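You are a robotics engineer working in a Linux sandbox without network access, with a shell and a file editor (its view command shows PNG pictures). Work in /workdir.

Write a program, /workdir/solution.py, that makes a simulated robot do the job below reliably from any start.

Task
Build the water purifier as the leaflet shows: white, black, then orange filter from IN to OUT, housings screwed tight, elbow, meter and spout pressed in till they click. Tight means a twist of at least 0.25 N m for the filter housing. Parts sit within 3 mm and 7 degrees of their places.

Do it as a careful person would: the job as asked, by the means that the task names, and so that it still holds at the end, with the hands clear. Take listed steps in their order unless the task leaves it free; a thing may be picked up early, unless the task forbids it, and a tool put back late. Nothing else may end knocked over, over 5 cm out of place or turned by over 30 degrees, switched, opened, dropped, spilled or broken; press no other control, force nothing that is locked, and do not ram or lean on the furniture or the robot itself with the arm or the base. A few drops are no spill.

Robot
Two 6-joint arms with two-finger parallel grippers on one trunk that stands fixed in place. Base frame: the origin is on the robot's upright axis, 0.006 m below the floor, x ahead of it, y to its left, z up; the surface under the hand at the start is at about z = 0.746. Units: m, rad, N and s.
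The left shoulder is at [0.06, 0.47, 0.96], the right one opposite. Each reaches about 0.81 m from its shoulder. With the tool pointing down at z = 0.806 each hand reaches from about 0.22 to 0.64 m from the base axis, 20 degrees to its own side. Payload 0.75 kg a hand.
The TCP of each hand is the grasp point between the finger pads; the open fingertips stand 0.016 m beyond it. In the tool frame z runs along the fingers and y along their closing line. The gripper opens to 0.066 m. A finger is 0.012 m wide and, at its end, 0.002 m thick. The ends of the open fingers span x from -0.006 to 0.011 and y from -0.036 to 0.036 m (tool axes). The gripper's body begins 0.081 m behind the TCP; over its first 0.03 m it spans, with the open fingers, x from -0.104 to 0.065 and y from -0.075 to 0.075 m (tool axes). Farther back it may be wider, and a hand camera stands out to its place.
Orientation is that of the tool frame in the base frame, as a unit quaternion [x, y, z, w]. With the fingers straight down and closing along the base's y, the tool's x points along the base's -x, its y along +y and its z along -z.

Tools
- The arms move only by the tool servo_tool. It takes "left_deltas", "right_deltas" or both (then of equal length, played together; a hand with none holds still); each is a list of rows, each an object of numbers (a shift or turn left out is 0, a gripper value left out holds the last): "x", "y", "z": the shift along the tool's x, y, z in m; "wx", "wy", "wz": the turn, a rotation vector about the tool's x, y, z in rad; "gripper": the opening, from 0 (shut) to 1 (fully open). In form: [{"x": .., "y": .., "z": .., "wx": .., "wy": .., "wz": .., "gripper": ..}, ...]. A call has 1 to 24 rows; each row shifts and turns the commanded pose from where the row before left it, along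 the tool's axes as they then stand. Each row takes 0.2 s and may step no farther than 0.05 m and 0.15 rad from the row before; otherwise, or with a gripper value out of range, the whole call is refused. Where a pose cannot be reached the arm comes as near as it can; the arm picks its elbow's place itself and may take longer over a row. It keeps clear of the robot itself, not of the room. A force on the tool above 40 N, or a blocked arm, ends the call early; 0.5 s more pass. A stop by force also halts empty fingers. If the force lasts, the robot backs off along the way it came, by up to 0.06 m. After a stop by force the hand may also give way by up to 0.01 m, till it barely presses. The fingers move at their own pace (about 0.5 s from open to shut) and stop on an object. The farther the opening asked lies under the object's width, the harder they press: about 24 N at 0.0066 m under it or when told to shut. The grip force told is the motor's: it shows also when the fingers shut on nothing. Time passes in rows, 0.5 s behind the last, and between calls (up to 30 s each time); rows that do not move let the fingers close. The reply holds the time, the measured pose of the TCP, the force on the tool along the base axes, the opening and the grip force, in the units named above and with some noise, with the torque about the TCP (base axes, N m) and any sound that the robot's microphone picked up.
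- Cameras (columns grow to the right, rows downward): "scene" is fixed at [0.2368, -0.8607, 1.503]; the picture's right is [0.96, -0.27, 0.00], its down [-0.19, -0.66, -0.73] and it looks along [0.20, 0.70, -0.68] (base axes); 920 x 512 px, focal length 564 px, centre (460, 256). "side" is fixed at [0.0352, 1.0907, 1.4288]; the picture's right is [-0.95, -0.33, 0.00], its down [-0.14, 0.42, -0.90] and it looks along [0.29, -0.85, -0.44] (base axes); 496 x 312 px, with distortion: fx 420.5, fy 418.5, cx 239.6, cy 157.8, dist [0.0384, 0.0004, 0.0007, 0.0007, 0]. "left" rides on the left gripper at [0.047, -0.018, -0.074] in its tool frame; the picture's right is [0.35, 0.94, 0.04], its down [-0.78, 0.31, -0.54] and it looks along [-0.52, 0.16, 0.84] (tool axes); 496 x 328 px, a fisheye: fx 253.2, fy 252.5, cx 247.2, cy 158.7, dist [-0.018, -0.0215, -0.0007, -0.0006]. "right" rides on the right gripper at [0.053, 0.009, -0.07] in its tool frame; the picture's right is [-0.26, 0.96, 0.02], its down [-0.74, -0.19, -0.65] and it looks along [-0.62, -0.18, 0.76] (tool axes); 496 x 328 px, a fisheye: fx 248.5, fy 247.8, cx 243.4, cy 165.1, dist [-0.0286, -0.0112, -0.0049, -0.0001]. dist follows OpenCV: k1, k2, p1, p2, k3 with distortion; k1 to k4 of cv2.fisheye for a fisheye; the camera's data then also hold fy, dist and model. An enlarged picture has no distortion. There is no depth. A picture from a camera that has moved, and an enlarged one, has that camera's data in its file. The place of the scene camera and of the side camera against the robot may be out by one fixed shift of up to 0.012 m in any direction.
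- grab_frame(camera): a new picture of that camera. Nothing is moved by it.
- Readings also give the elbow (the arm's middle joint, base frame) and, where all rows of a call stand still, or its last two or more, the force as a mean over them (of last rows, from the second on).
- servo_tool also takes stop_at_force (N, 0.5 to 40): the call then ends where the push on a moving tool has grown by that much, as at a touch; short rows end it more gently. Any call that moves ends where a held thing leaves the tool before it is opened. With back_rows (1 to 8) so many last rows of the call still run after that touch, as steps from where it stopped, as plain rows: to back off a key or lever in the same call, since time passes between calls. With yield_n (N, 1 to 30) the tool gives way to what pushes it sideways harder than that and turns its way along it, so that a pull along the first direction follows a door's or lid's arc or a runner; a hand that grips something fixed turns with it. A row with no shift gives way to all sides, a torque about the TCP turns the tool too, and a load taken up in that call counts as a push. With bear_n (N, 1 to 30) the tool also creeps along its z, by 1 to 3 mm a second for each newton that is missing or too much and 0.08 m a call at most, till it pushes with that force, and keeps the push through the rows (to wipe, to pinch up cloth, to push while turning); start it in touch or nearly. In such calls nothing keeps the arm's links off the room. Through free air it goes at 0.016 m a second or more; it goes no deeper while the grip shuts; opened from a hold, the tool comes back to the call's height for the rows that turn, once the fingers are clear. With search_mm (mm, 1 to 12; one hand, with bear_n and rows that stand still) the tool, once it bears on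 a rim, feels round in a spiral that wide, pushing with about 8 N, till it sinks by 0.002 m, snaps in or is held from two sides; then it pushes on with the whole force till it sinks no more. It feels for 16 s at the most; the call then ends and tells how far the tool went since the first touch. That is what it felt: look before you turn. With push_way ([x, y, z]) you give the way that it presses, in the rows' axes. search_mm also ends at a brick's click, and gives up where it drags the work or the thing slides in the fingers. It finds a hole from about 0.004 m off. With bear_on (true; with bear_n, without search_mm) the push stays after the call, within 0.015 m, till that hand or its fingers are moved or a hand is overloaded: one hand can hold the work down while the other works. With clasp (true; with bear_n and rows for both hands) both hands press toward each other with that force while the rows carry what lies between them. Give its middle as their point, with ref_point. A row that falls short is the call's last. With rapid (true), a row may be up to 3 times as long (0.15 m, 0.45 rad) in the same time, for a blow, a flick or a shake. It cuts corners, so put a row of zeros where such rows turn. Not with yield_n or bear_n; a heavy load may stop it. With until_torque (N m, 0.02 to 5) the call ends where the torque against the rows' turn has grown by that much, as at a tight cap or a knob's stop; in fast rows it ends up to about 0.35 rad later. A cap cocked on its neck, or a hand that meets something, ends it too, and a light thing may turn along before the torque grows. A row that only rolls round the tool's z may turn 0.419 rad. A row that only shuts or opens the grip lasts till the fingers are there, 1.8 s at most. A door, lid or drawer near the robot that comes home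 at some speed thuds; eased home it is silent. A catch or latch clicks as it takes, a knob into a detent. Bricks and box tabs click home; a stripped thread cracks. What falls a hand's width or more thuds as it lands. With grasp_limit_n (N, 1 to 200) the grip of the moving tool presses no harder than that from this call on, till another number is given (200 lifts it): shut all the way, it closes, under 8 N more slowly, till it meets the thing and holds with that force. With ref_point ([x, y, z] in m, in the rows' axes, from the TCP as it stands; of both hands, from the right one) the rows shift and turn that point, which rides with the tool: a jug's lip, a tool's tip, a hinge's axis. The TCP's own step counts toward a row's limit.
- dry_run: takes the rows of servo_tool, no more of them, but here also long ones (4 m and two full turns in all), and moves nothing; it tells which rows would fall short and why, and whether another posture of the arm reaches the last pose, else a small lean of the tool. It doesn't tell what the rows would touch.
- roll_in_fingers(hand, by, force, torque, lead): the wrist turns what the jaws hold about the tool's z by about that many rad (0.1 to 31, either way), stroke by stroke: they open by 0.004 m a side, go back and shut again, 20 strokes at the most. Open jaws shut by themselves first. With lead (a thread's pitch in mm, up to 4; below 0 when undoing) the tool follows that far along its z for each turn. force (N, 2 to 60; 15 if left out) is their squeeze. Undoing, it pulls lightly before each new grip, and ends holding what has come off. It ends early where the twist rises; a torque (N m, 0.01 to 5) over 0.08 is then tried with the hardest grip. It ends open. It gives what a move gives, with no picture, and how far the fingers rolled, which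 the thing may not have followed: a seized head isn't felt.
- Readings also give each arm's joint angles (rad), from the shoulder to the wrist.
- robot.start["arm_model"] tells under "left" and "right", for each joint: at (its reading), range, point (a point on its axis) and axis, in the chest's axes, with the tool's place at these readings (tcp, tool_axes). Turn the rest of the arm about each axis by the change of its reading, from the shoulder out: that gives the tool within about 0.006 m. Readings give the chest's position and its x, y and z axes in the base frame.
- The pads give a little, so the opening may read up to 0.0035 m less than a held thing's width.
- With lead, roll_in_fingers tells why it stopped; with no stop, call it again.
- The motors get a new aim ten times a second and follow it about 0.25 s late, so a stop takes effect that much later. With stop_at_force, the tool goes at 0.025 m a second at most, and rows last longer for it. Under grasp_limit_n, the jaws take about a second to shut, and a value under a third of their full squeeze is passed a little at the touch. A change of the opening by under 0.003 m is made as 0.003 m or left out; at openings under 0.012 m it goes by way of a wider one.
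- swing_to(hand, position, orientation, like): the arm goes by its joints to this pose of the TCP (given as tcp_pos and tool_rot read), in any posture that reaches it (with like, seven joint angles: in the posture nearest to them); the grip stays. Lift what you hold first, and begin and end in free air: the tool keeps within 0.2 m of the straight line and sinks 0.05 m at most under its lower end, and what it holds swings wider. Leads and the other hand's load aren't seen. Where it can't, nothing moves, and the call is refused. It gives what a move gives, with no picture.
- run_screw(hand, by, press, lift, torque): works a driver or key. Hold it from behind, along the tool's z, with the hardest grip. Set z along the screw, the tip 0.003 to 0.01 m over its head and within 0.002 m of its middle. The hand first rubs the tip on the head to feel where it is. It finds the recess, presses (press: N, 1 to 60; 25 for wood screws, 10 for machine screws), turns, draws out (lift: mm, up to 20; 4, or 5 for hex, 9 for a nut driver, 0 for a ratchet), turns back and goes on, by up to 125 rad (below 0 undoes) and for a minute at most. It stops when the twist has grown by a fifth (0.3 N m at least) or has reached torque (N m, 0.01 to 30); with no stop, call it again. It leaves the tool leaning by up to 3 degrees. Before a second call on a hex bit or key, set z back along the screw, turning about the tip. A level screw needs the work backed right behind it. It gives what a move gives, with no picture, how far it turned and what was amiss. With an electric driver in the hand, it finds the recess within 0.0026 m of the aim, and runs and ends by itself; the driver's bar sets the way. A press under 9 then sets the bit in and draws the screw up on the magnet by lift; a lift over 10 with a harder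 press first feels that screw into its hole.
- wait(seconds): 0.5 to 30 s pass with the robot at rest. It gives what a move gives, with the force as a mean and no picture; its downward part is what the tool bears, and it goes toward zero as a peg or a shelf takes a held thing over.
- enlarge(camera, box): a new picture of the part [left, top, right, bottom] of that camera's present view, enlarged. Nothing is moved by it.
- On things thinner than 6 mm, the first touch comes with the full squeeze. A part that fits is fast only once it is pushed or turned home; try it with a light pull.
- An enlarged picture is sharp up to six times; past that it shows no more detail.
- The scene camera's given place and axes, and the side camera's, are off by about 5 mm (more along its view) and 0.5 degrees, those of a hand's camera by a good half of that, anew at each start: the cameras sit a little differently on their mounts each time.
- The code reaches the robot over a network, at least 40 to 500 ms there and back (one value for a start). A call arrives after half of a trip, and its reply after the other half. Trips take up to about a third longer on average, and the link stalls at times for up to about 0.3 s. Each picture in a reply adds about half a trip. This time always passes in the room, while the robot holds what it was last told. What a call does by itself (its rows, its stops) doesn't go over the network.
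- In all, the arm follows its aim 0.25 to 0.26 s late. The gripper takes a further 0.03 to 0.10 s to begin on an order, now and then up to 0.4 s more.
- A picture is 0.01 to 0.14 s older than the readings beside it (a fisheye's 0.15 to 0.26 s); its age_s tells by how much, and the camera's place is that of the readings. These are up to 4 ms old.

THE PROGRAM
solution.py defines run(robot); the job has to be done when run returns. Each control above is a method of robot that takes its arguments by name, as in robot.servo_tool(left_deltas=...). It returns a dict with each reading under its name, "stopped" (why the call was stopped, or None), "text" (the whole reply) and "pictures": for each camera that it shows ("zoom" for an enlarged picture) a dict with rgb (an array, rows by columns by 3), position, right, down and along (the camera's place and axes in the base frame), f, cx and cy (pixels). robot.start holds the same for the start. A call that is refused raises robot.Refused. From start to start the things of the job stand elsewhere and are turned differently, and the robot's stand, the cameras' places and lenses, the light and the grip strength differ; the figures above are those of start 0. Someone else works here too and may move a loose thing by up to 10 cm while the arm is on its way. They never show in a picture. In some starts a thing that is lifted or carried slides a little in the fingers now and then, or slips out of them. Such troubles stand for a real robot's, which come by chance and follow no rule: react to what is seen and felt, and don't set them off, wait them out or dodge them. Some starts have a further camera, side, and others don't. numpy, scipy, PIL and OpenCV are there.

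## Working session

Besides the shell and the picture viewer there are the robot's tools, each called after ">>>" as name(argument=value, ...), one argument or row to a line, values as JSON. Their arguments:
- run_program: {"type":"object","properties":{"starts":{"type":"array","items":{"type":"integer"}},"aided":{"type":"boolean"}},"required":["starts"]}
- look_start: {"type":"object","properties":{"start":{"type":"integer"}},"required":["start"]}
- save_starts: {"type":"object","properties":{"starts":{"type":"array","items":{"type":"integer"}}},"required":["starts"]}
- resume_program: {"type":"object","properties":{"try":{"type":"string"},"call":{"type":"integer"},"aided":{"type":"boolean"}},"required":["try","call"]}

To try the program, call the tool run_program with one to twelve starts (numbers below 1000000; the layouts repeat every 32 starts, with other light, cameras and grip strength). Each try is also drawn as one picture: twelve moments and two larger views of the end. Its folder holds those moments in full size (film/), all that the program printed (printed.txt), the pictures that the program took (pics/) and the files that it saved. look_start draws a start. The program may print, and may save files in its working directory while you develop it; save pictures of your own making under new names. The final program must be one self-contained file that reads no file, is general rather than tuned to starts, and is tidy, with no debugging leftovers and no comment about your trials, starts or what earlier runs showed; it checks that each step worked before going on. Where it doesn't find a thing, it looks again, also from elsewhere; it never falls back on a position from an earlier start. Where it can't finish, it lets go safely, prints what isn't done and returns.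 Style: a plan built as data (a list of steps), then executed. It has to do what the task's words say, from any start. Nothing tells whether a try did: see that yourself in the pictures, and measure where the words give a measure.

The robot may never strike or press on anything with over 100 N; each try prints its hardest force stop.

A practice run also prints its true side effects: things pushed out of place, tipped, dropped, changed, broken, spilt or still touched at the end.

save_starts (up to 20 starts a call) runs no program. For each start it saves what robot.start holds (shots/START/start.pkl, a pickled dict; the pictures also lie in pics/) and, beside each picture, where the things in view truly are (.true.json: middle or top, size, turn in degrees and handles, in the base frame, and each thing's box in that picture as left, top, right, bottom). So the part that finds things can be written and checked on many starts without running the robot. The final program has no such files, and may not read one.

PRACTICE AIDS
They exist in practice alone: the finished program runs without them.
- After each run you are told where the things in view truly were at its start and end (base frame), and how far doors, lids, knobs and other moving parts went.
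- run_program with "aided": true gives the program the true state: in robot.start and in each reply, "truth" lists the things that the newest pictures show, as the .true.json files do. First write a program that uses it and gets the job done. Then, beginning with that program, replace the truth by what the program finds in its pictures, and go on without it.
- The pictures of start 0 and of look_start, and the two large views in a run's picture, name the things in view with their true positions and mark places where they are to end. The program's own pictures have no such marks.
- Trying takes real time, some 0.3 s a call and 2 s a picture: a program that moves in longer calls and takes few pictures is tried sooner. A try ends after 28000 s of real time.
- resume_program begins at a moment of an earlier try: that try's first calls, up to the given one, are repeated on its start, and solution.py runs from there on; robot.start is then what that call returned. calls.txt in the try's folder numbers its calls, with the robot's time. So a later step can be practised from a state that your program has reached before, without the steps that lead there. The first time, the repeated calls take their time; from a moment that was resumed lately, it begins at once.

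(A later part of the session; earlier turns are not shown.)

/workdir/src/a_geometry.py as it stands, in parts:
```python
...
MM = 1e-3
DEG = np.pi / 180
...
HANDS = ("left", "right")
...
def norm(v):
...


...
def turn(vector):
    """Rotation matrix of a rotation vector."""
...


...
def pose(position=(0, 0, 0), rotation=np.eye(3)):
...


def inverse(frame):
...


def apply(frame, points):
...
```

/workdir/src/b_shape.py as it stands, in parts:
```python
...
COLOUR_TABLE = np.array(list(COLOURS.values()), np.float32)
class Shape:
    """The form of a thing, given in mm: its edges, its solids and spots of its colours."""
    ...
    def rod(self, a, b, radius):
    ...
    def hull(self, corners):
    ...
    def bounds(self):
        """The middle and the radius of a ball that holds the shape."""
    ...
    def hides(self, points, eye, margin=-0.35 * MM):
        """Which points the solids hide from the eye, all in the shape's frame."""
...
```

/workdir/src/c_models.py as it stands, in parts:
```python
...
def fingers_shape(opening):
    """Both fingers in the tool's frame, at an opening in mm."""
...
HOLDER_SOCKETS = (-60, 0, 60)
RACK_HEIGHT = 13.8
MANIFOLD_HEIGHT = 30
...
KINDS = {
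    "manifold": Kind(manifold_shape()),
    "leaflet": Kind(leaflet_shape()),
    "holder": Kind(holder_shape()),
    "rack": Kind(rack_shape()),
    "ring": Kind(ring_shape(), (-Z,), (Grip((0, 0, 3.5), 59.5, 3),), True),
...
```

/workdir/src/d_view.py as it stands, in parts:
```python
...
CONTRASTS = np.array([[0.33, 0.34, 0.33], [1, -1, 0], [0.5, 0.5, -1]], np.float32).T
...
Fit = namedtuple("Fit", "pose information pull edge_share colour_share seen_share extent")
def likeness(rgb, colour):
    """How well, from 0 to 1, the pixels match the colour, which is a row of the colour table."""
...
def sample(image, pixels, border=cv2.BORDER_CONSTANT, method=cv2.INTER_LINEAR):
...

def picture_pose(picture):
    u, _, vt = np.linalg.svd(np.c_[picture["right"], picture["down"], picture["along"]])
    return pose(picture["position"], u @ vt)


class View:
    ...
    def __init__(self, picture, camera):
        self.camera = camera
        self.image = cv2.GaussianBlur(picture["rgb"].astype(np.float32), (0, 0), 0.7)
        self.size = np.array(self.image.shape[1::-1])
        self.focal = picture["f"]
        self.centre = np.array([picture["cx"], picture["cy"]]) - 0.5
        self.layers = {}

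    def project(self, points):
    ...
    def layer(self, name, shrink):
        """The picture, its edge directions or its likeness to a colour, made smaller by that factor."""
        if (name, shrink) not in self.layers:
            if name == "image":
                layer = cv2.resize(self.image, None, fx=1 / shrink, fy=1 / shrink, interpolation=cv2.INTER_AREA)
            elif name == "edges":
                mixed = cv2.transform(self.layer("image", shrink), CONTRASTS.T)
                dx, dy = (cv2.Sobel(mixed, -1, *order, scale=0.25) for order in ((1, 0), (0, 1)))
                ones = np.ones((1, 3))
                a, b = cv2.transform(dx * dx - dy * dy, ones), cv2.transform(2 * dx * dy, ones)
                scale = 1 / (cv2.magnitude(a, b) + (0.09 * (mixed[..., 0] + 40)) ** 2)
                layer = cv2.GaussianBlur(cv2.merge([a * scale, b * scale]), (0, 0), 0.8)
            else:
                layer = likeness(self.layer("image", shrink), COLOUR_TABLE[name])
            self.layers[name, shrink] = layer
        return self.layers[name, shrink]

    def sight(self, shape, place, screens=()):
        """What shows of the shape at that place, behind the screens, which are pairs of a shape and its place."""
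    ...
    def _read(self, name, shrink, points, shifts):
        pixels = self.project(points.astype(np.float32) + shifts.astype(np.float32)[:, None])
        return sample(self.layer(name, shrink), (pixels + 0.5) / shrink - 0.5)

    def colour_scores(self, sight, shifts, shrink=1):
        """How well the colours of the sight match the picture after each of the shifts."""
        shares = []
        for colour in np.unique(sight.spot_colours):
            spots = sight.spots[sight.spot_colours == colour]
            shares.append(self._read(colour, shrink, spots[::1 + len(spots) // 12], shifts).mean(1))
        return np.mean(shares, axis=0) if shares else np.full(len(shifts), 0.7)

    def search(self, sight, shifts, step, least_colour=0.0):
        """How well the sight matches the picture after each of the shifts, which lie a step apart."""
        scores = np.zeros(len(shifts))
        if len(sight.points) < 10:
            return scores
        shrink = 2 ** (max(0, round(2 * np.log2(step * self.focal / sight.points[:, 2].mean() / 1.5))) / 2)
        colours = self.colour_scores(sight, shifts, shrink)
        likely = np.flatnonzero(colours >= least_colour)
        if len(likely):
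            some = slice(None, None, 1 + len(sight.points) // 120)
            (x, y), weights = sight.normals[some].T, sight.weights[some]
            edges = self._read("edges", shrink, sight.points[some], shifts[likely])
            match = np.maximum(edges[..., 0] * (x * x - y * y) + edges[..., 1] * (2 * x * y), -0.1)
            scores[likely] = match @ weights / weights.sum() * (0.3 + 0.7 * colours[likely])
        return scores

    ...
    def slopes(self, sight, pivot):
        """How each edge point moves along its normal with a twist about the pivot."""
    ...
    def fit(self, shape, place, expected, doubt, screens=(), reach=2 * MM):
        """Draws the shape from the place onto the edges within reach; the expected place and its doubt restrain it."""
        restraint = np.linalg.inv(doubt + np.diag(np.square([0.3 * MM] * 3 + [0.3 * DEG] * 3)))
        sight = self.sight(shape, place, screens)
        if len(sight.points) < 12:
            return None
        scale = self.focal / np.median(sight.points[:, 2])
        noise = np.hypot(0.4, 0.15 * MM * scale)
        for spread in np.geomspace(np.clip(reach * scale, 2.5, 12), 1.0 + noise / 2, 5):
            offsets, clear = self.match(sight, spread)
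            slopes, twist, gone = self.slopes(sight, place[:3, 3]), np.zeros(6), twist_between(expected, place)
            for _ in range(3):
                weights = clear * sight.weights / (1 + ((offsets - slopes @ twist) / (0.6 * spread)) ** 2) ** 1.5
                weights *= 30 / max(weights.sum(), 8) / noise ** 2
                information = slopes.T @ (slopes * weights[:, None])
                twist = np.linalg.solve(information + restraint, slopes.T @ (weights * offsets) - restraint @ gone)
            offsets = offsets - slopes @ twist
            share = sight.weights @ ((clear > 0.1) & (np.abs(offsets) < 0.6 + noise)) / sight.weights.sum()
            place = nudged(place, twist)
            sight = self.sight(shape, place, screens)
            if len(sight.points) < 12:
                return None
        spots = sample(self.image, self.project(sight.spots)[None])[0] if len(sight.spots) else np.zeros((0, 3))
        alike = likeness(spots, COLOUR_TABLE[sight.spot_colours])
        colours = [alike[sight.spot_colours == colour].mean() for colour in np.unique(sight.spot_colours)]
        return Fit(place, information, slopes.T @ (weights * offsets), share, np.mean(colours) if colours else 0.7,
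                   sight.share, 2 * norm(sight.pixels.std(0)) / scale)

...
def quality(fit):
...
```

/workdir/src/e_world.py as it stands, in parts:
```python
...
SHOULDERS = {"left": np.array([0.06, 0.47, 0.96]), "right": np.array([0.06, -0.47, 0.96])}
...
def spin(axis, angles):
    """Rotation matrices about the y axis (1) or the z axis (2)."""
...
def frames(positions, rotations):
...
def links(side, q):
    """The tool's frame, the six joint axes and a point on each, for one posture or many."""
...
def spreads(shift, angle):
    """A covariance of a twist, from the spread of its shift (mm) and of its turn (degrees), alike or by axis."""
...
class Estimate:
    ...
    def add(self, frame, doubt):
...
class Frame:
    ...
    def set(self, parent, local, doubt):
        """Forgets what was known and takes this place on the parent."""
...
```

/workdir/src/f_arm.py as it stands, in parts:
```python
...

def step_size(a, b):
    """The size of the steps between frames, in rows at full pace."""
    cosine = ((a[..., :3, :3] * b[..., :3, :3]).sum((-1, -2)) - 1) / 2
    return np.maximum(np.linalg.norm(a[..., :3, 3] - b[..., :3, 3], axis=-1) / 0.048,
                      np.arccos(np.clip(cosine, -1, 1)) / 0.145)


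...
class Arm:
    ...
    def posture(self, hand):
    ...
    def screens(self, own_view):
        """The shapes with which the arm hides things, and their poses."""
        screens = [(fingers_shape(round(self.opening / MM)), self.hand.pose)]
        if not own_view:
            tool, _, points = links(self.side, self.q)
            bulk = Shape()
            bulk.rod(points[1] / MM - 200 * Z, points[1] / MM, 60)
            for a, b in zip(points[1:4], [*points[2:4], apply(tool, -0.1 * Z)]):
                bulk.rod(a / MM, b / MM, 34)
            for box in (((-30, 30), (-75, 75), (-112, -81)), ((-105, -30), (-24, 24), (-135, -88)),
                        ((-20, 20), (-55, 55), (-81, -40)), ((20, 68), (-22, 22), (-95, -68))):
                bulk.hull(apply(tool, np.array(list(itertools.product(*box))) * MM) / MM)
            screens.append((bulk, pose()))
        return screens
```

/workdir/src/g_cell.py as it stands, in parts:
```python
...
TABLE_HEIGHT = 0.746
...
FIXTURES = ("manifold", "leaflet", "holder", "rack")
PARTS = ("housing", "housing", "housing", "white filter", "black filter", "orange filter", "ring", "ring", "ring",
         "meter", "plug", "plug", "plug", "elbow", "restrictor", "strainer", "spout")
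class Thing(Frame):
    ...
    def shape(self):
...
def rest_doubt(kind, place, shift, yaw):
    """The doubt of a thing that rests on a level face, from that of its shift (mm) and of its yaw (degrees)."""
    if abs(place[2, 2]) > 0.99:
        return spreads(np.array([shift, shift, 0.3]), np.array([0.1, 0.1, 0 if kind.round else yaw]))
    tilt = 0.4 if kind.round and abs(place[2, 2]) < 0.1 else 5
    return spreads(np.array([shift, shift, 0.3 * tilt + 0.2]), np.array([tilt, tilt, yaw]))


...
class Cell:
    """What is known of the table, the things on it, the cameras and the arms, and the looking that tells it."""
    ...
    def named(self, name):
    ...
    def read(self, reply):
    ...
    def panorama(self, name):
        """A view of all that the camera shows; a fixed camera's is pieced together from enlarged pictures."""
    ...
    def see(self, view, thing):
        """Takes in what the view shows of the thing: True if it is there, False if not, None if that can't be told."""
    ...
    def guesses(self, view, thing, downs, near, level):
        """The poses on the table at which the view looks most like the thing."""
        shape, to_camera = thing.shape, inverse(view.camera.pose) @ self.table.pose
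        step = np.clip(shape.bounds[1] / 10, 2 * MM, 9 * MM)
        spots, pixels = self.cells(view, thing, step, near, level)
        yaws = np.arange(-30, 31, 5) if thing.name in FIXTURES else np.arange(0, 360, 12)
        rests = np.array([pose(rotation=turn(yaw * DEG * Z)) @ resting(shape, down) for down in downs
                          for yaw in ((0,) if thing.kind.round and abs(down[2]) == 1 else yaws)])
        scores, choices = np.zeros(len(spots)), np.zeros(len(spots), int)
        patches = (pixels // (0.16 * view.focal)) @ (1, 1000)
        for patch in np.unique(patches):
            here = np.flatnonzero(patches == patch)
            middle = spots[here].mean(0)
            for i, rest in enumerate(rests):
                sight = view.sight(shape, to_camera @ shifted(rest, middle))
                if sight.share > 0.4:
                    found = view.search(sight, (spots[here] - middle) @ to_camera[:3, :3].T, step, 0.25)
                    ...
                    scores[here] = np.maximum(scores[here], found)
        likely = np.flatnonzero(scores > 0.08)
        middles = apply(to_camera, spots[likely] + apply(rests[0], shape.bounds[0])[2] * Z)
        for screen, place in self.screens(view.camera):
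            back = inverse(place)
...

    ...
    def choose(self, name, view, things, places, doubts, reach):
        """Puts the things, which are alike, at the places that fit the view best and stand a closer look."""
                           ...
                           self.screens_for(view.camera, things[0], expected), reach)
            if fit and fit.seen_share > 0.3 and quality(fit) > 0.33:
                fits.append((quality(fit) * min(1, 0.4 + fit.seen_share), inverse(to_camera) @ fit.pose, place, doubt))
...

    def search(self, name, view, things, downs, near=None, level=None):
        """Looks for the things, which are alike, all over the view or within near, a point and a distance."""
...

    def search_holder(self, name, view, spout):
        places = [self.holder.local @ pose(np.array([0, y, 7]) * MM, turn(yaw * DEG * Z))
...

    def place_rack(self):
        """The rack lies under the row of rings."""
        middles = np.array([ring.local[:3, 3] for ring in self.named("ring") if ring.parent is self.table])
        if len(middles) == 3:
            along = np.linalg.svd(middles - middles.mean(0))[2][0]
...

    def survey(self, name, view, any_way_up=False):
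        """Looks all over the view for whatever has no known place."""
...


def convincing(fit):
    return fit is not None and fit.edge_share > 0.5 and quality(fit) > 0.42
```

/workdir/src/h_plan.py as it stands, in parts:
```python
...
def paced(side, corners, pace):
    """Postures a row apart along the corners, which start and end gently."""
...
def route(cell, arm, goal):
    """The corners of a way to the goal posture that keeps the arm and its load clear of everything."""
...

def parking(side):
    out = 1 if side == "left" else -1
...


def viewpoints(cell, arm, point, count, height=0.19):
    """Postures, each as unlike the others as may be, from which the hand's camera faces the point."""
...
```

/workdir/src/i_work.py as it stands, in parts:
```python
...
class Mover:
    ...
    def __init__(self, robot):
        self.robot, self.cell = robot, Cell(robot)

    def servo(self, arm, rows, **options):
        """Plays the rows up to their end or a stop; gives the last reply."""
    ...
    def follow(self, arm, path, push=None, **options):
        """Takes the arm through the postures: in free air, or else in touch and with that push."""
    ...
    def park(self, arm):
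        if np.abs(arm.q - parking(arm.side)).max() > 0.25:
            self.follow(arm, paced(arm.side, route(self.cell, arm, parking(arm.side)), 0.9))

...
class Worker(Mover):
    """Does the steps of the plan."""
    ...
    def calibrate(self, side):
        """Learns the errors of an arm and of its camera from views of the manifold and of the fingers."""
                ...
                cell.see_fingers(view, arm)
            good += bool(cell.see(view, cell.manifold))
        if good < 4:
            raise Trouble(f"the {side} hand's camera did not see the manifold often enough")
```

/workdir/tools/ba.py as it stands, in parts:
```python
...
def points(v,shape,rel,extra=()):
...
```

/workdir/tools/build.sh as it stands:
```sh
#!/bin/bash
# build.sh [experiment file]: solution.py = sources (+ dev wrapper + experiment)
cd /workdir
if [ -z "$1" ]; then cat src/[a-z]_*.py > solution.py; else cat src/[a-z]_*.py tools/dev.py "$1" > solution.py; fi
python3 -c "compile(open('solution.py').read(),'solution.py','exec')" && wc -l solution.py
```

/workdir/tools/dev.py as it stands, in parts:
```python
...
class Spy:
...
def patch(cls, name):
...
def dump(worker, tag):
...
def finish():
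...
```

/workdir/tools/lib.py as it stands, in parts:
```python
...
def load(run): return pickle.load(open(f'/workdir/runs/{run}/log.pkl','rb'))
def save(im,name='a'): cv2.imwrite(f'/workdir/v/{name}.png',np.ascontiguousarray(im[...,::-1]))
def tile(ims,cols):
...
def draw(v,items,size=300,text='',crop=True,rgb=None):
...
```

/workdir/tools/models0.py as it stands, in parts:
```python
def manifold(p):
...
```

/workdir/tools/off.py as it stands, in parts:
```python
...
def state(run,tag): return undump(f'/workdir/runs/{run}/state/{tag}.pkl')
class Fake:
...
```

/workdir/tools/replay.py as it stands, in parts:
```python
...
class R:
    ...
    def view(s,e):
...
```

```bash
cd /workdir && python3 - <<'EOF'
import re
def sub(f,a,b,n=1):
    s=open(f).read(); assert s.count(a)>=1,(f,a); open(f,'w').write(s.replace(a,b) if n==0 else s.replace(a,b,n))
sub('src/d_view.py','''        colours = [alike[sight.spot_colours == colour].mean() for colour in np.unique(sight.spot_colours)]
        return Fit(place, information, slopes.T @ (weights * offsets), share, np.mean(colours) if colours else 0.7,
                   sight.share, 2 * norm(sight.pixels.std(0)) / scale)''','''        colours = [alike[sight.spot_colours == colour].mean() for colour in main_colours(sight)]
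        return Fit(place, information, slopes.T @ (weights * offsets), share, min(colours, default=0.7), sight.share,
                   2 * norm(sight.pixels.std(0)) / scale)''')
sub('src/d_view.py','''        for colour in np.unique(sight.spot_colours):
            spots = sight.spots[sight.spot_colours == colour]''','''        for colour in main_colours(sight):
            spots = sight.spots[sight.spot_colours == colour]''')
sub('src/d_view.py','return np.mean(shares, axis=0) if shares','return (np.mean(shares, axis=0) + np.min(shares, axis=0)) / 2 if shares')
sub('src/d_view.py','''def picture_pose(picture):''','''def main_colours(sight):
    counts = np.bincount(sight.spot_colours, minlength=1)
    return np.flatnonzero(counts > 0.2 * counts.sum())


def picture_pose(picture):''')
sub('src/d_view.py','''            elif name == "edges":
                mixed = cv2.transform(self.layer("image", shrink), CONTRASTS.T)
                dx, dy = (cv2.Sobel(mixed, -1, *order, scale=0.25) for order in ((1, 0), (0, 1)))
                ones = np.ones((1, 3))
                a, b = cv2.transform(dx * dx - dy * dy, ones), cv2.transform(2 * dx * dy, ones)
                scale = 1 / (cv2.magnitude(a, b) + (0.09 * (mixed[..., 0] + 40)) ** 2)
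                layer = cv2.GaussianBlur(cv2.merge([a * scale, b * scale]), (0, 0), 0.8)
            else:
                layer = likeness(self.layer("image", shrink), COLOUR_TABLE[name])''','''            elif name == "edges":
                a = b = 0
                for contrast in CONTRASTS.T[::-1]:
                    mixed = self.layer("image", shrink) @ contrast
                    dx, dy = (cv2.Sobel(mixed, -1, *order, scale=0.25) for order in ((1, 0), (0, 1)))
                    a, b = a + dx * dx - dy * dy, b + 2 * dx * dy
                scale = 1 / (cv2.magnitude(a, b) + (0.09 * (mixed + 40)) ** 2)
                layer = cv2.GaussianBlur(cv2.merge([a * scale, b * scale]), (0, 0), 0.8)
            else:
                layer = np.vstack([likeness(strip, COLOUR_TABLE[name])
                                   for strip in np.array_split(self.layer("image", shrink), 8)])''')
sub('src/d_view.py','''        if (name, shrink) not in self.layers:
''','''        if (name, shrink) not in self.layers:
            while sum(layer.nbytes for layer in self.layers.values()) > 5e7:
                del self.layers[next(iter(self.layers))]
''')
sub('src/d_view.py','''        self.layers = {}''','''        self.layers = {}''')
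sub('src/d_view.py','''        """The picture, its edge directions or its likeness to a colour, made smaller by that factor."""
''','''        """The picture, its edge directions or its likeness to a colour, made smaller by that factor."""
        if (name, shrink) == ("image", 1):
            return self.image
''')
sub('src/g_cell.py','if fit and fit.seen_share > 0.3 and quality(fit) > 0.33:','if fit and fit.seen_share > 0.3 and fit.colour_share > 0.25 and quality(fit) > 0.33:')
s=open('src/g_cell.py').read()
a=s.index('    def search_holder'); b=s.index('    def place_rack'); s=s[:a]+s[b:]
a=s.index('    def survey('); b=s.index('def convincing')
s=s[:a]+'''    def survey(self, name, view):
        """Looks all over the view for the things that have no known place, as they are laid out for the job."""
        for kind in dict.fromkeys(("manifold", "leaflet") + PARTS + ("holder",)):
            things, spout = [thing for thing in self.named(kind) if not thing.parent], self.named("spout")[0]
            if not things or not (self.manifold.parent or kind == "manifold"):
                continue
            if kind == "ring":
                self.search(name, view, things, (-Z,), level=RACK_HEIGHT * MM)
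                self.place_rack()
            elif kind == "spout":
                self.search(name, view, things, (-Z,), level=SOCKET_FLOOR * MM)
            elif kind != "holder":
                self.search(name, view, things, KINDS[kind].downs[:2 if kind == "elbow" else 1], level=0.0)
            elif spout.parent is self.table:
                self.search_holder(name, view, spout)

    def search_holder(self, name, view, spout):
        """The spout stands in one of the holder's sockets."""
        foot = pose(spout.local[:3, 3] * (1, 1, 0))
        places = [foot @ pose(rotation=turn(yaw * DEG * Z)) @ pose(-y * MM * Y)
                  for y in HOLDER_SOCKETS for yaw in range(-90, 90, 4)]
        to_camera, nowhere = inverse(view.camera.pose) @ self.table.pose, np.zeros((1, 3))
        scores = [view.search(view.sight(self.holder.shape, to_camera @ place), nowhere, 5 * MM)[0] for place in places]
        places = [places[i] for i in np.argsort(scores)[::-1][:5]]
        self.choose(name, view, [self.holder], places, [spreads(np.array([3, 3, 0.2]), 3 * Z)] * len(places), 5 * MM)


'''+s[b:]
s=s.replace('''    if abs(place[2, 2]) > 0.99:
        return spreads(np.array([shift, shift, 0.3]), np.array([0.1, 0.1, 0 if kind.round else yaw]))''','''    if abs(place[2, 2]) > 0.99:
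        tilt = 2 if kind is KINDS["spout"] else 0.1
        return spreads(np.array([shift, shift, 0.3]), np.array([tilt, tilt, 0 if kind.round else yaw]))''')
s=s.replace('''        if len(middles) == 3:''','''        if len(middles) == 3 and not self.rack.parent:''')
open('src/g_cell.py','w').write(s)
sub('src/c_models.py','RACK_HEIGHT = 13.8','SOCKET_FLOOR = 7\nRACK_HEIGHT = 13.8')
s=open('src/h_plan.py').read()
a=s.index('def parking'); b=s.index('def viewpoints')
s=s[:a]+'''def parking(cell, arm):
    """A posture beside the table in which the arm hides little of it from the fixed cameras."""
    spots = np.stack(np.meshgrid(np.linspace(0.25, 0.8, 12), np.linspace(-0.65, 0.55, 25), TABLE_HEIGHT), -1)

    def hidden_share(q, name):
        eye = cell.cameras[name].pose[:3, 3]
        return arm_shape(arm.side, q).hides(spots.reshape(-1, 3), eye, 0.02).mean()

    headings = spin(2, np.arange(60, 111, 10) * DEG * (1 if arm.side == "left" else -1))
    postures = posture(arm.side, frames(SHOULDERS[arm.side] + headings @ (0.25, 0, 0.14), headings @ turn(np.pi * Y)))
    costs = [0.01 * abs(q[0]) + sum(hidden_share(q, name) * (1 if name == "scene" else 0.4) for name in cell.fixed_cameras)
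             for q in postures]
    return postures[np.argmin(costs)]


'''+s[b:]
open('src/h_plan.py','w').write(s)
s=open('src/f_arm.py').read()
a=s.index('        screens = [(fingers_shape')
s=s[:a]+'''        fingers = (fingers_shape(round(self.opening / MM)), self.hand.pose)
        return [fingers] if own_view else [fingers, (arm_shape(self.side, self.q), pose())]
'''
s=s.replace('''def step_size(a, b):''','''def arm_shape(side, q):
    """The bulk of an arm without its fingers, in the base frame."""
    shape, (tool, _, points) = Shape(), links(side, q)
    shape.rod(points[1] / MM - 200 * Z, points[1] / MM, 60)
    for a, b in zip(points[1:4], [*points[2:4], apply(tool, -0.1 * Z)]):
        shape.rod(a / MM, b / MM, 36)
    for box in (((-30, 30), (-75, 75), (-112, -81)), ((-105, -30), (-24, 24), (-135, -88)),
                ((-20, 20), (-55, 55), (-81, -40)), ((20, 68), (-22, 22), (-95, -68))):
        shape.hull(apply(tool, np.array(list(itertools.product(*box))) * MM) / MM)
    return shape


def step_size(a, b):''')
open('src/f_arm.py','w').write(s)
sub('src/i_work.py','''        self.robot, self.cell = robot, Cell(robot)
''','''        self.robot, self.cell = robot, Cell(robot)
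        self.parkings = {side: parking(self.cell, arm) for side, arm in self.cell.arms.items()}
''')
sub('src/i_work.py','''        if np.abs(arm.q - parking(arm.side)).max() > 0.25:
            self.follow(arm, paced(arm.side, route(self.cell, arm, parking(arm.side)), 0.9))''','''        if np.abs(arm.q - self.parkings[arm.side]).max() > 0.25:
            self.follow(arm, paced(arm.side, route(self.cell, arm, self.parkings[arm.side]), 0.9))''')
sub('src/i_work.py','''            good += bool(cell.see(view, cell.manifold))
''','''            good += bool(cell.see(view, cell.manifold))
            if good > 3:
                cell.survey(side, view)
''')
EOF
cat > tools/ed.py <<'EOF'
def sub(f,a,b,n=1):
    f='/workdir/'+f; s=open(f).read(); assert s.count(a)>=1,(f,a); assert n==0 or s.count(a)==1,('many',f,a); open(f,'w').write(s.replace(a,b))
def between(f,a,b,new):
    f='/workdir/'+f; s=open(f).read(); i=s.index(a); j=s.index(b,i+1) if b else len(s); open(f,'w').write(s[:i]+new+s[j:])
EOF
cat > /tmp/t.py <<'EOF'
exec(open('/workdir/tools/off.py').read())
for i in range(16):
    class R: start=pickle.load(open(f'/workdir/shots/{i}/start.pkl','rb'))
    w=Worker(R); print(i,[round(q[0]/DEG) for q in w.parkings.values()],end='; ')
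print(w.parkings)
w=state('007_start3','survey'); c=w.cell; c.robot=Fake('007_start3')
for t in c.things[1:]: t.set(None,pose(),spreads(0,0))
v=c.panorama('scene'); Cell.watch=lambda s,t,cams:s.see(v,t)
c.survey('scene',v); print(open('log.txt').read()); print('mem',resource.getrusage(0).ru_maxrss/1024)
EOF
python3 /tmp/t.py | cut -c1-250
```

```text
0 [110, -80]; 1 [60, -60]; 2 [60, -60]; 3 [60, -110]; 4 [60, -80]; 5 [60, -80]; 6 [60, -70]; 7 [60, -110]; 8 [60, -110]; 9 [60, -60]; 10 [60, -60]; 11 [60, -100]; 12 [80, -100]; 13 [60, -80]; 14 [60, -110]; 15 [60, -60]; {'left': array([ 1. , -0.4,  
  76    0.0    see scene leaflet True e0.89 c0.90 s1.00 [-7.4 -1.  -9.7 -0.6  2.2  2. ]
  76    0.0   search scene leaflet 1/1 0.7s
  76    0.0    see scene housing True e0.86 c0.73 s1.00 [-2.6 -0.5  2.5  0.2 -1.7 -1.4]
  76    0.0    see scene housing True e0.71 c0.64 s1.00 [-4.9 -2.3  3.4  0.6  1.6  0.1]
  76    0.0    see scene housing True e0.69 c0.59 s0.94 [-0.6 -0.  -0.2 -0.  -1.7 -0.7]
  76    0.0   search scene housing 3/3 0.6s
  76    0.0    see scene white filter True e0.83 c0.72 s0.44 [-7.9 -0.5  1.3  0.2 -0.1  0.2]
  76    0.0   search scene white filter 1/1 0.3s
  76    0.0    see scene black filter True e0.86 c0.73 s1.00 [ 2.5 -2.8  4.9  0.5  0.  -0. ]
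  76    0.0   search scene black filter 1/1 0.2s
  76    0.0    see scene orange filter True e0.83 c0.86 s1.00 [-2.3  0.5  0.7  0.4  0.  -0.1]
  76    0.0   search scene orange filter 1/1 0.2s
  76    0.0   search scene ring 0/3 0.0s
  76    0.0    see scene meter True e0.80 c0.62 s1.00 [ 0.2  0.7 -0.6  0.1 -0.   0. ]
  76    0.0   search scene meter 1/1 0.3s
  76    0.0    see scene plug True e0.94 c0.91 s1.00 [-0.2  0.6 -0.1 -0.  -0.   0. ]
  76    0.0    see scene plug True e0.90 c0.90 s1.00 [ 0.6 -0.1  0.6  0.  -0.  -0. ]
  76    0.0    see scene plug True e0.87 c0.91 s1.00 [-0.5  0.5 -0.   0.  -0.   0. ]
  76    0.0   search scene plug 3/3 0.2s
  76    0.0    see scene elbow True e0.89 c0.69 s1.00 [ 1.6 -1.3 -1.5 -4.9 -5.6  0.8]
  76    0.0   search scene elbow 1/1 0.6s
  76    0.0    see scene restrictor True e0.88 c0.90 s0.65 [ 2.3 -0.  -0.1  0.   0.1 -0.1]
  76    0.0   search scene restrictor 1/1 0.1s
  76    0.0    see scene strainer True e0.73 c0.93 s1.00 [-0.1 -0.2  0.2  0.1  0.  -0. ]
  76    0.0   search scene strainer 1/1 0.6s
  76    0.0    see scene spout True e0.61 c0.70 s0.48 [-2.2  1.6 -2.  -0.2 -0.6  0.6]
  76    0.0   search scene spout 1/1 2.5s

mem 352.05859375
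```

```bash
cd /workdir && python3 - <<'EOF'
exec(open('tools/ed.py').read())
sub('src/g_cell.py','''        likely = np.flatnonzero(scores > 0.08)
''','''        likely, unlikely = np.split(np.argsort(-scores), [2000])
        scores[unlikely] = 0
''')
EOF
cat > /tmp/t.py <<'EOF'
exec(open('/workdir/tools/off.py').read())
w=state('007_start3','survey'); c=w.cell; c.robot=Fake('007_start3')
for t in c.things[1:]: t.set(None,pose(),spreads(0,0))
v=c.panorama('scene'); Cell.watch=lambda s,t,cams:s.see(v,t)
ims=[]
@patch(View,'fit')
def _(old,v,shape,place,*a,**k):
    f=old(v,shape,place,*a,**k)
    if shape in (c.holder.shape,c.named('spout')[0].shape) and f: print(f.edge_share,f.colour_share,f.seen_share); ims.append(draw(v,[(shape,f.pose,())],300))
    return f
c.survey('scene',v); print('mem',resource.getrusage(0).ru_maxrss/1024); save(tile(ims[:12],6))
EOF
python3 /tmp/t.py | cut -c1-250
```

```text
0.5243959699107319 0.7 0.8333333333333334
0.46883447325190014 0.7 0.7666666666666667
0.4534615364172059 0.7 1.0
0.611886852055206 0.7 0.6140350877192983
0.5680064526518429 0.7 0.5833333333333334
0.48381491109135855 0.7 1.0
0.3871217677222852 0.7 1.0
0.47416698987563727 0.7 1.0
0.6101358684961078 0.7 0.4827586206896552
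0.6055469118019463 0.7 0.4827586206896552
0.5554199897902241 0.7 0.4652777777777778
0.21693084760282086 0.7744118 0.4815668202764977
0.11691250952744163 0.69729847 0.4408352668213457
0.0884128555839327 0.6342508 0.4854368932038835
mem 319.9296875
```

View /workdir/v/a.png

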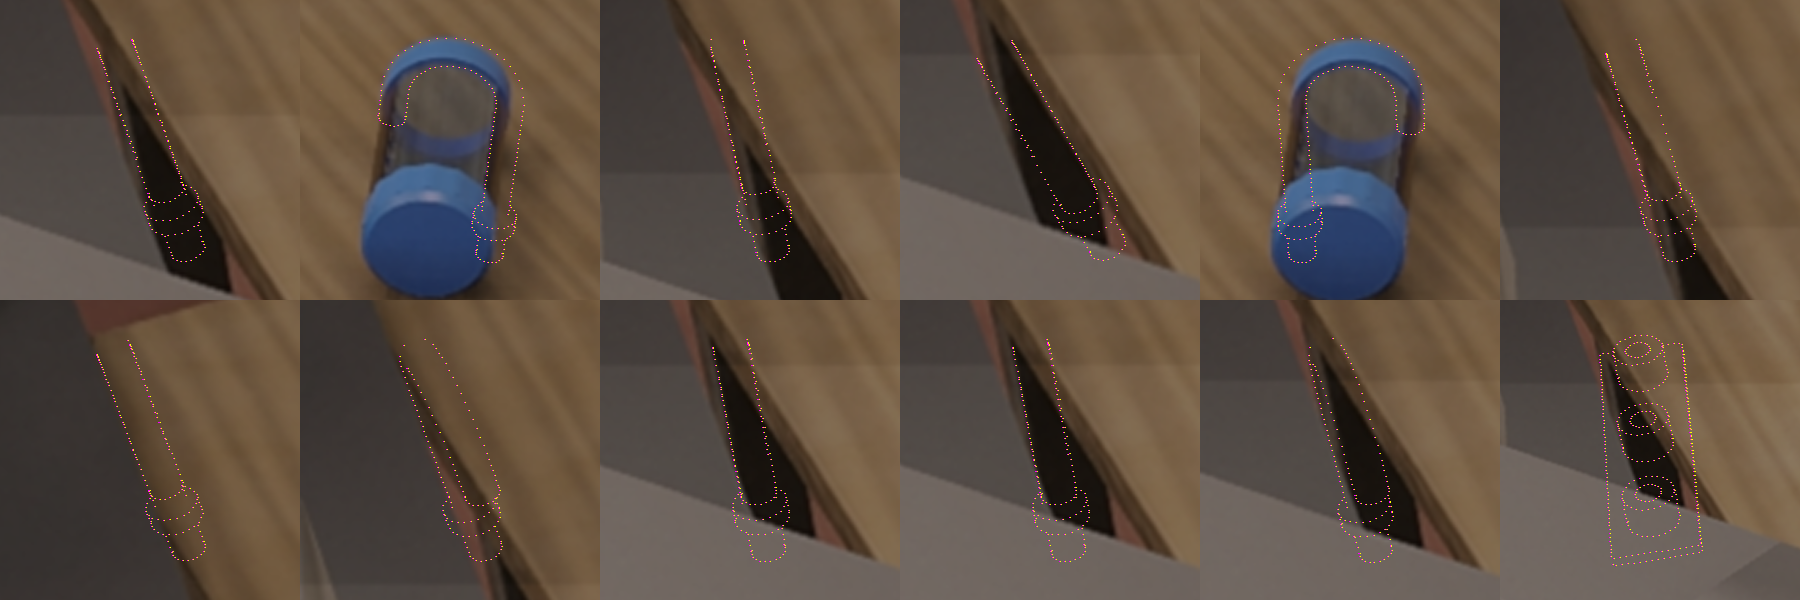

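```bash
cd /workdir && python3 - <<'EOF'
exec(open('tools/ed.py').read())
sub('src/d_view.py','''            (x, y), weights = sight.normals[some].T, sight.weights[some]
            edges = self._read("edges", shrink, sight.points[some], shifts[likely])
''','''            (x, y), weights = sight.normals[some].T, sight.weights[some]
            weights = weights / ((sight.normals[some] @ sight.normals[some].T) ** 8 @ weights)
            edges = self._read("edges", shrink, sight.points[some], shifts[likely])
''')
sub('src/d_view.py','''        pixels = self.project(points.astype(np.float32) + shifts.astype(np.float32)[:, None])
        return sample(self.layer(name, shrink), (pixels + 0.5) / shrink - 0.5)''','''        x, y, z = (np.add.outer(a, b, dtype=np.float32) for a, b in zip(shifts.T, points.T))
        scale, centre = self.focal / shrink / np.maximum(z, MM), ((self.centre + 0.5) / shrink - 0.5).tolist()
        return cv2.remap(self.layer(name, shrink), (x * scale + centre[0]).astype(np.float32, copy=False),
                         (y * scale + centre[1]).astype(np.float32, copy=False), cv2.INTER_LINEAR)''')
sub('src/d_view.py','self.focal = picture["f"]','self.focal = float(picture["f"])')
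sub('src/d_view.py','''        shrink = 2 ** (max(0, round(''','''        shrink = 2.0 ** (max(0, round(''')
EOF
cat > /tmp/t.py <<'EOF'
exec(open('/workdir/tools/off.py').read())
import tracemalloc
w=state('007_start3','survey'); c=w.cell; c.robot=Fake('007_start3')
for t in c.things[1:]: t.set(None,pose(),spreads(0,0))
v=c.panorama('scene'); Cell.watch=lambda s,t,cams:s.see(v,t)
tracemalloc.start()
@patch(Cell,'guesses')
def _(old,c,v,t,*a):
    tracemalloc.reset_peak(); t0=time.time(); r=old(c,v,t,*a); print(t.name,np.array(tracemalloc.get_traced_memory())/1e6,resource.getrusage(0).ru_maxrss/1024,'%.1f'%(time.time()-t0)); return r
c.survey('scene',v); print('mem',resource.getrusage(0).ru_maxrss/1024)
EOF
python3 /tmp/t.py | cut -c1-250
```

```text
leaflet [12.5 19.2] 138.5625 0.5
housing [37.7 43.9] 184.23046875 0.4
white filter [48.1 64.7] 249.109375 0.1
black filter [36.2 61.8] 249.109375 0.1
orange filter [46.6 61.5] 253.61328125 0.1
ring [48.5 67.4] 253.61328125 0.0
meter [45.9 72.7] 253.61328125 0.1
plug [53.2 90.3] 260.3671875 0.1
elbow [45.7 64.9] 260.3671875 0.5
restrictor [53.3 91.9] 262.1171875 0.1
strainer [ 49.5 132.8] 273.8671875 0.3
spout [46.5 64.1] 273.8671875 1.5
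mem 273.8671875
```

```bash
cd /workdir && cat >> tools/dev.py <<'EOF'
import fcntl, ctypes
@patch(Cell, 'survey')
def _(old, cell, name, v):
    if name in HANDS: return old(cell, name, v)
    with open('/tmp/survey%d.lock' % (os.getpid() % 2), 'w') as f:
        fcntl.flock(f, fcntl.LOCK_EX); old(cell, name, v); v.layers.clear(); ctypes.CDLL('libc.so.6').malloc_trim(0)
EOF
python3 - <<'EOF'
exec(open('/workdir/tools/ed.py').read())
between('src/g_cell.py','    def survey(','def convincing','''    def survey(self, name, view):
        """Looks all over the view for the things that have no known place, as they are laid out for the job."""
        for kind in dict.fromkeys(FIXTURES[:3] + PARTS):
            things = [thing for thing in self.named(kind) if not thing.parent]
            if not things or not (self.manifold.parent or kind == "manifold"):
                continue
            if kind == "ring":
                self.search(name, view, things, (-Z,), level=RACK_HEIGHT * MM)
                self.place_rack()
            elif kind == "holder":
                self.search(name, view, things, (-Z,), (self.manifold.middle, 0.5), 0.0)
            elif kind != "spout":
                self.search(name, view, things, KINDS[kind].downs[:2 if kind == "elbow" else 1], level=0.0)
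            elif self.holder.parent:
                self.search_holder(name, view, things[0])

    def search_holder(self, name, view, spout):
        places = [self.holder.local @ pose(np.array([0, y, SOCKET_FLOOR]) * MM, turn(yaw * DEG * Z))
                  for y in HOLDER_SOCKETS for yaw in range(0, 360, 10)]
        to_camera, nowhere = inverse(view.camera.pose) @ self.table.pose, np.zeros((1, 3))
        screens = self.screens(view.camera)
        scores = [view.search(view.sight(spout.shape, to_camera @ place, screens), nowhere, 4 * MM)[0] for place in places]
        places = [places[i] for i in np.argsort(scores)[::-1][:5]]
        doubt = spreads(np.array([1.5, 1.5, 1]), np.array([2, 2, 8]))
        self.choose(name, view, [spout], places, [doubt] * len(places), 4 * MM)


''')
sub('src/g_cell.py','''        tilt = 2 if kind is KINDS["spout"] else 0.1
        return spreads(np.array([shift, shift, 0.3]), np.array([tilt, tilt, 0 if kind.round else yaw]))''','''        return spreads(np.array([shift, shift, 0.3]), np.array([0.1, 0.1, 0 if kind.round else yaw]))''')
sub('src/g_cell.py','step = np.clip(shape.bounds[1] / 10, 2 * MM, 9 * MM)','step = np.clip(shape.bounds[1] / 10, 2 * MM, 9 * MM if thing in (self.manifold, self.leaflet) else 5 * MM)')
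sub('src/g_cell.py','np.arange(-30, 31, 5) if thing.name in FIXTURES','np.arange(-32, 33, 4) if thing.name in FIXTURES')
EOF
cat > exp/survey.py <<'EOF'
def run(robot):
    w = Worker(Spy(robot))
    try:
        for arm in w.cell.arms.values(): w.park(arm)
        dump(w, 'parked')
        for name in w.cell.fixed_cameras: w.cell.panorama(name)
        w.survey(); dump(w, 'survey'); m = [t.name for t in w.cell.things if not t.parent]
        for side in HANDS: w.calibrate(side)
        dump(w, 'cal'); print('missing', m, [t.name for t in w.cell.things if not t.parent])
    except Exception: traceback.print_exc()
    finish()
EOF
tools/build.sh exp/survey.py
```

```text
1671 solution.py
```

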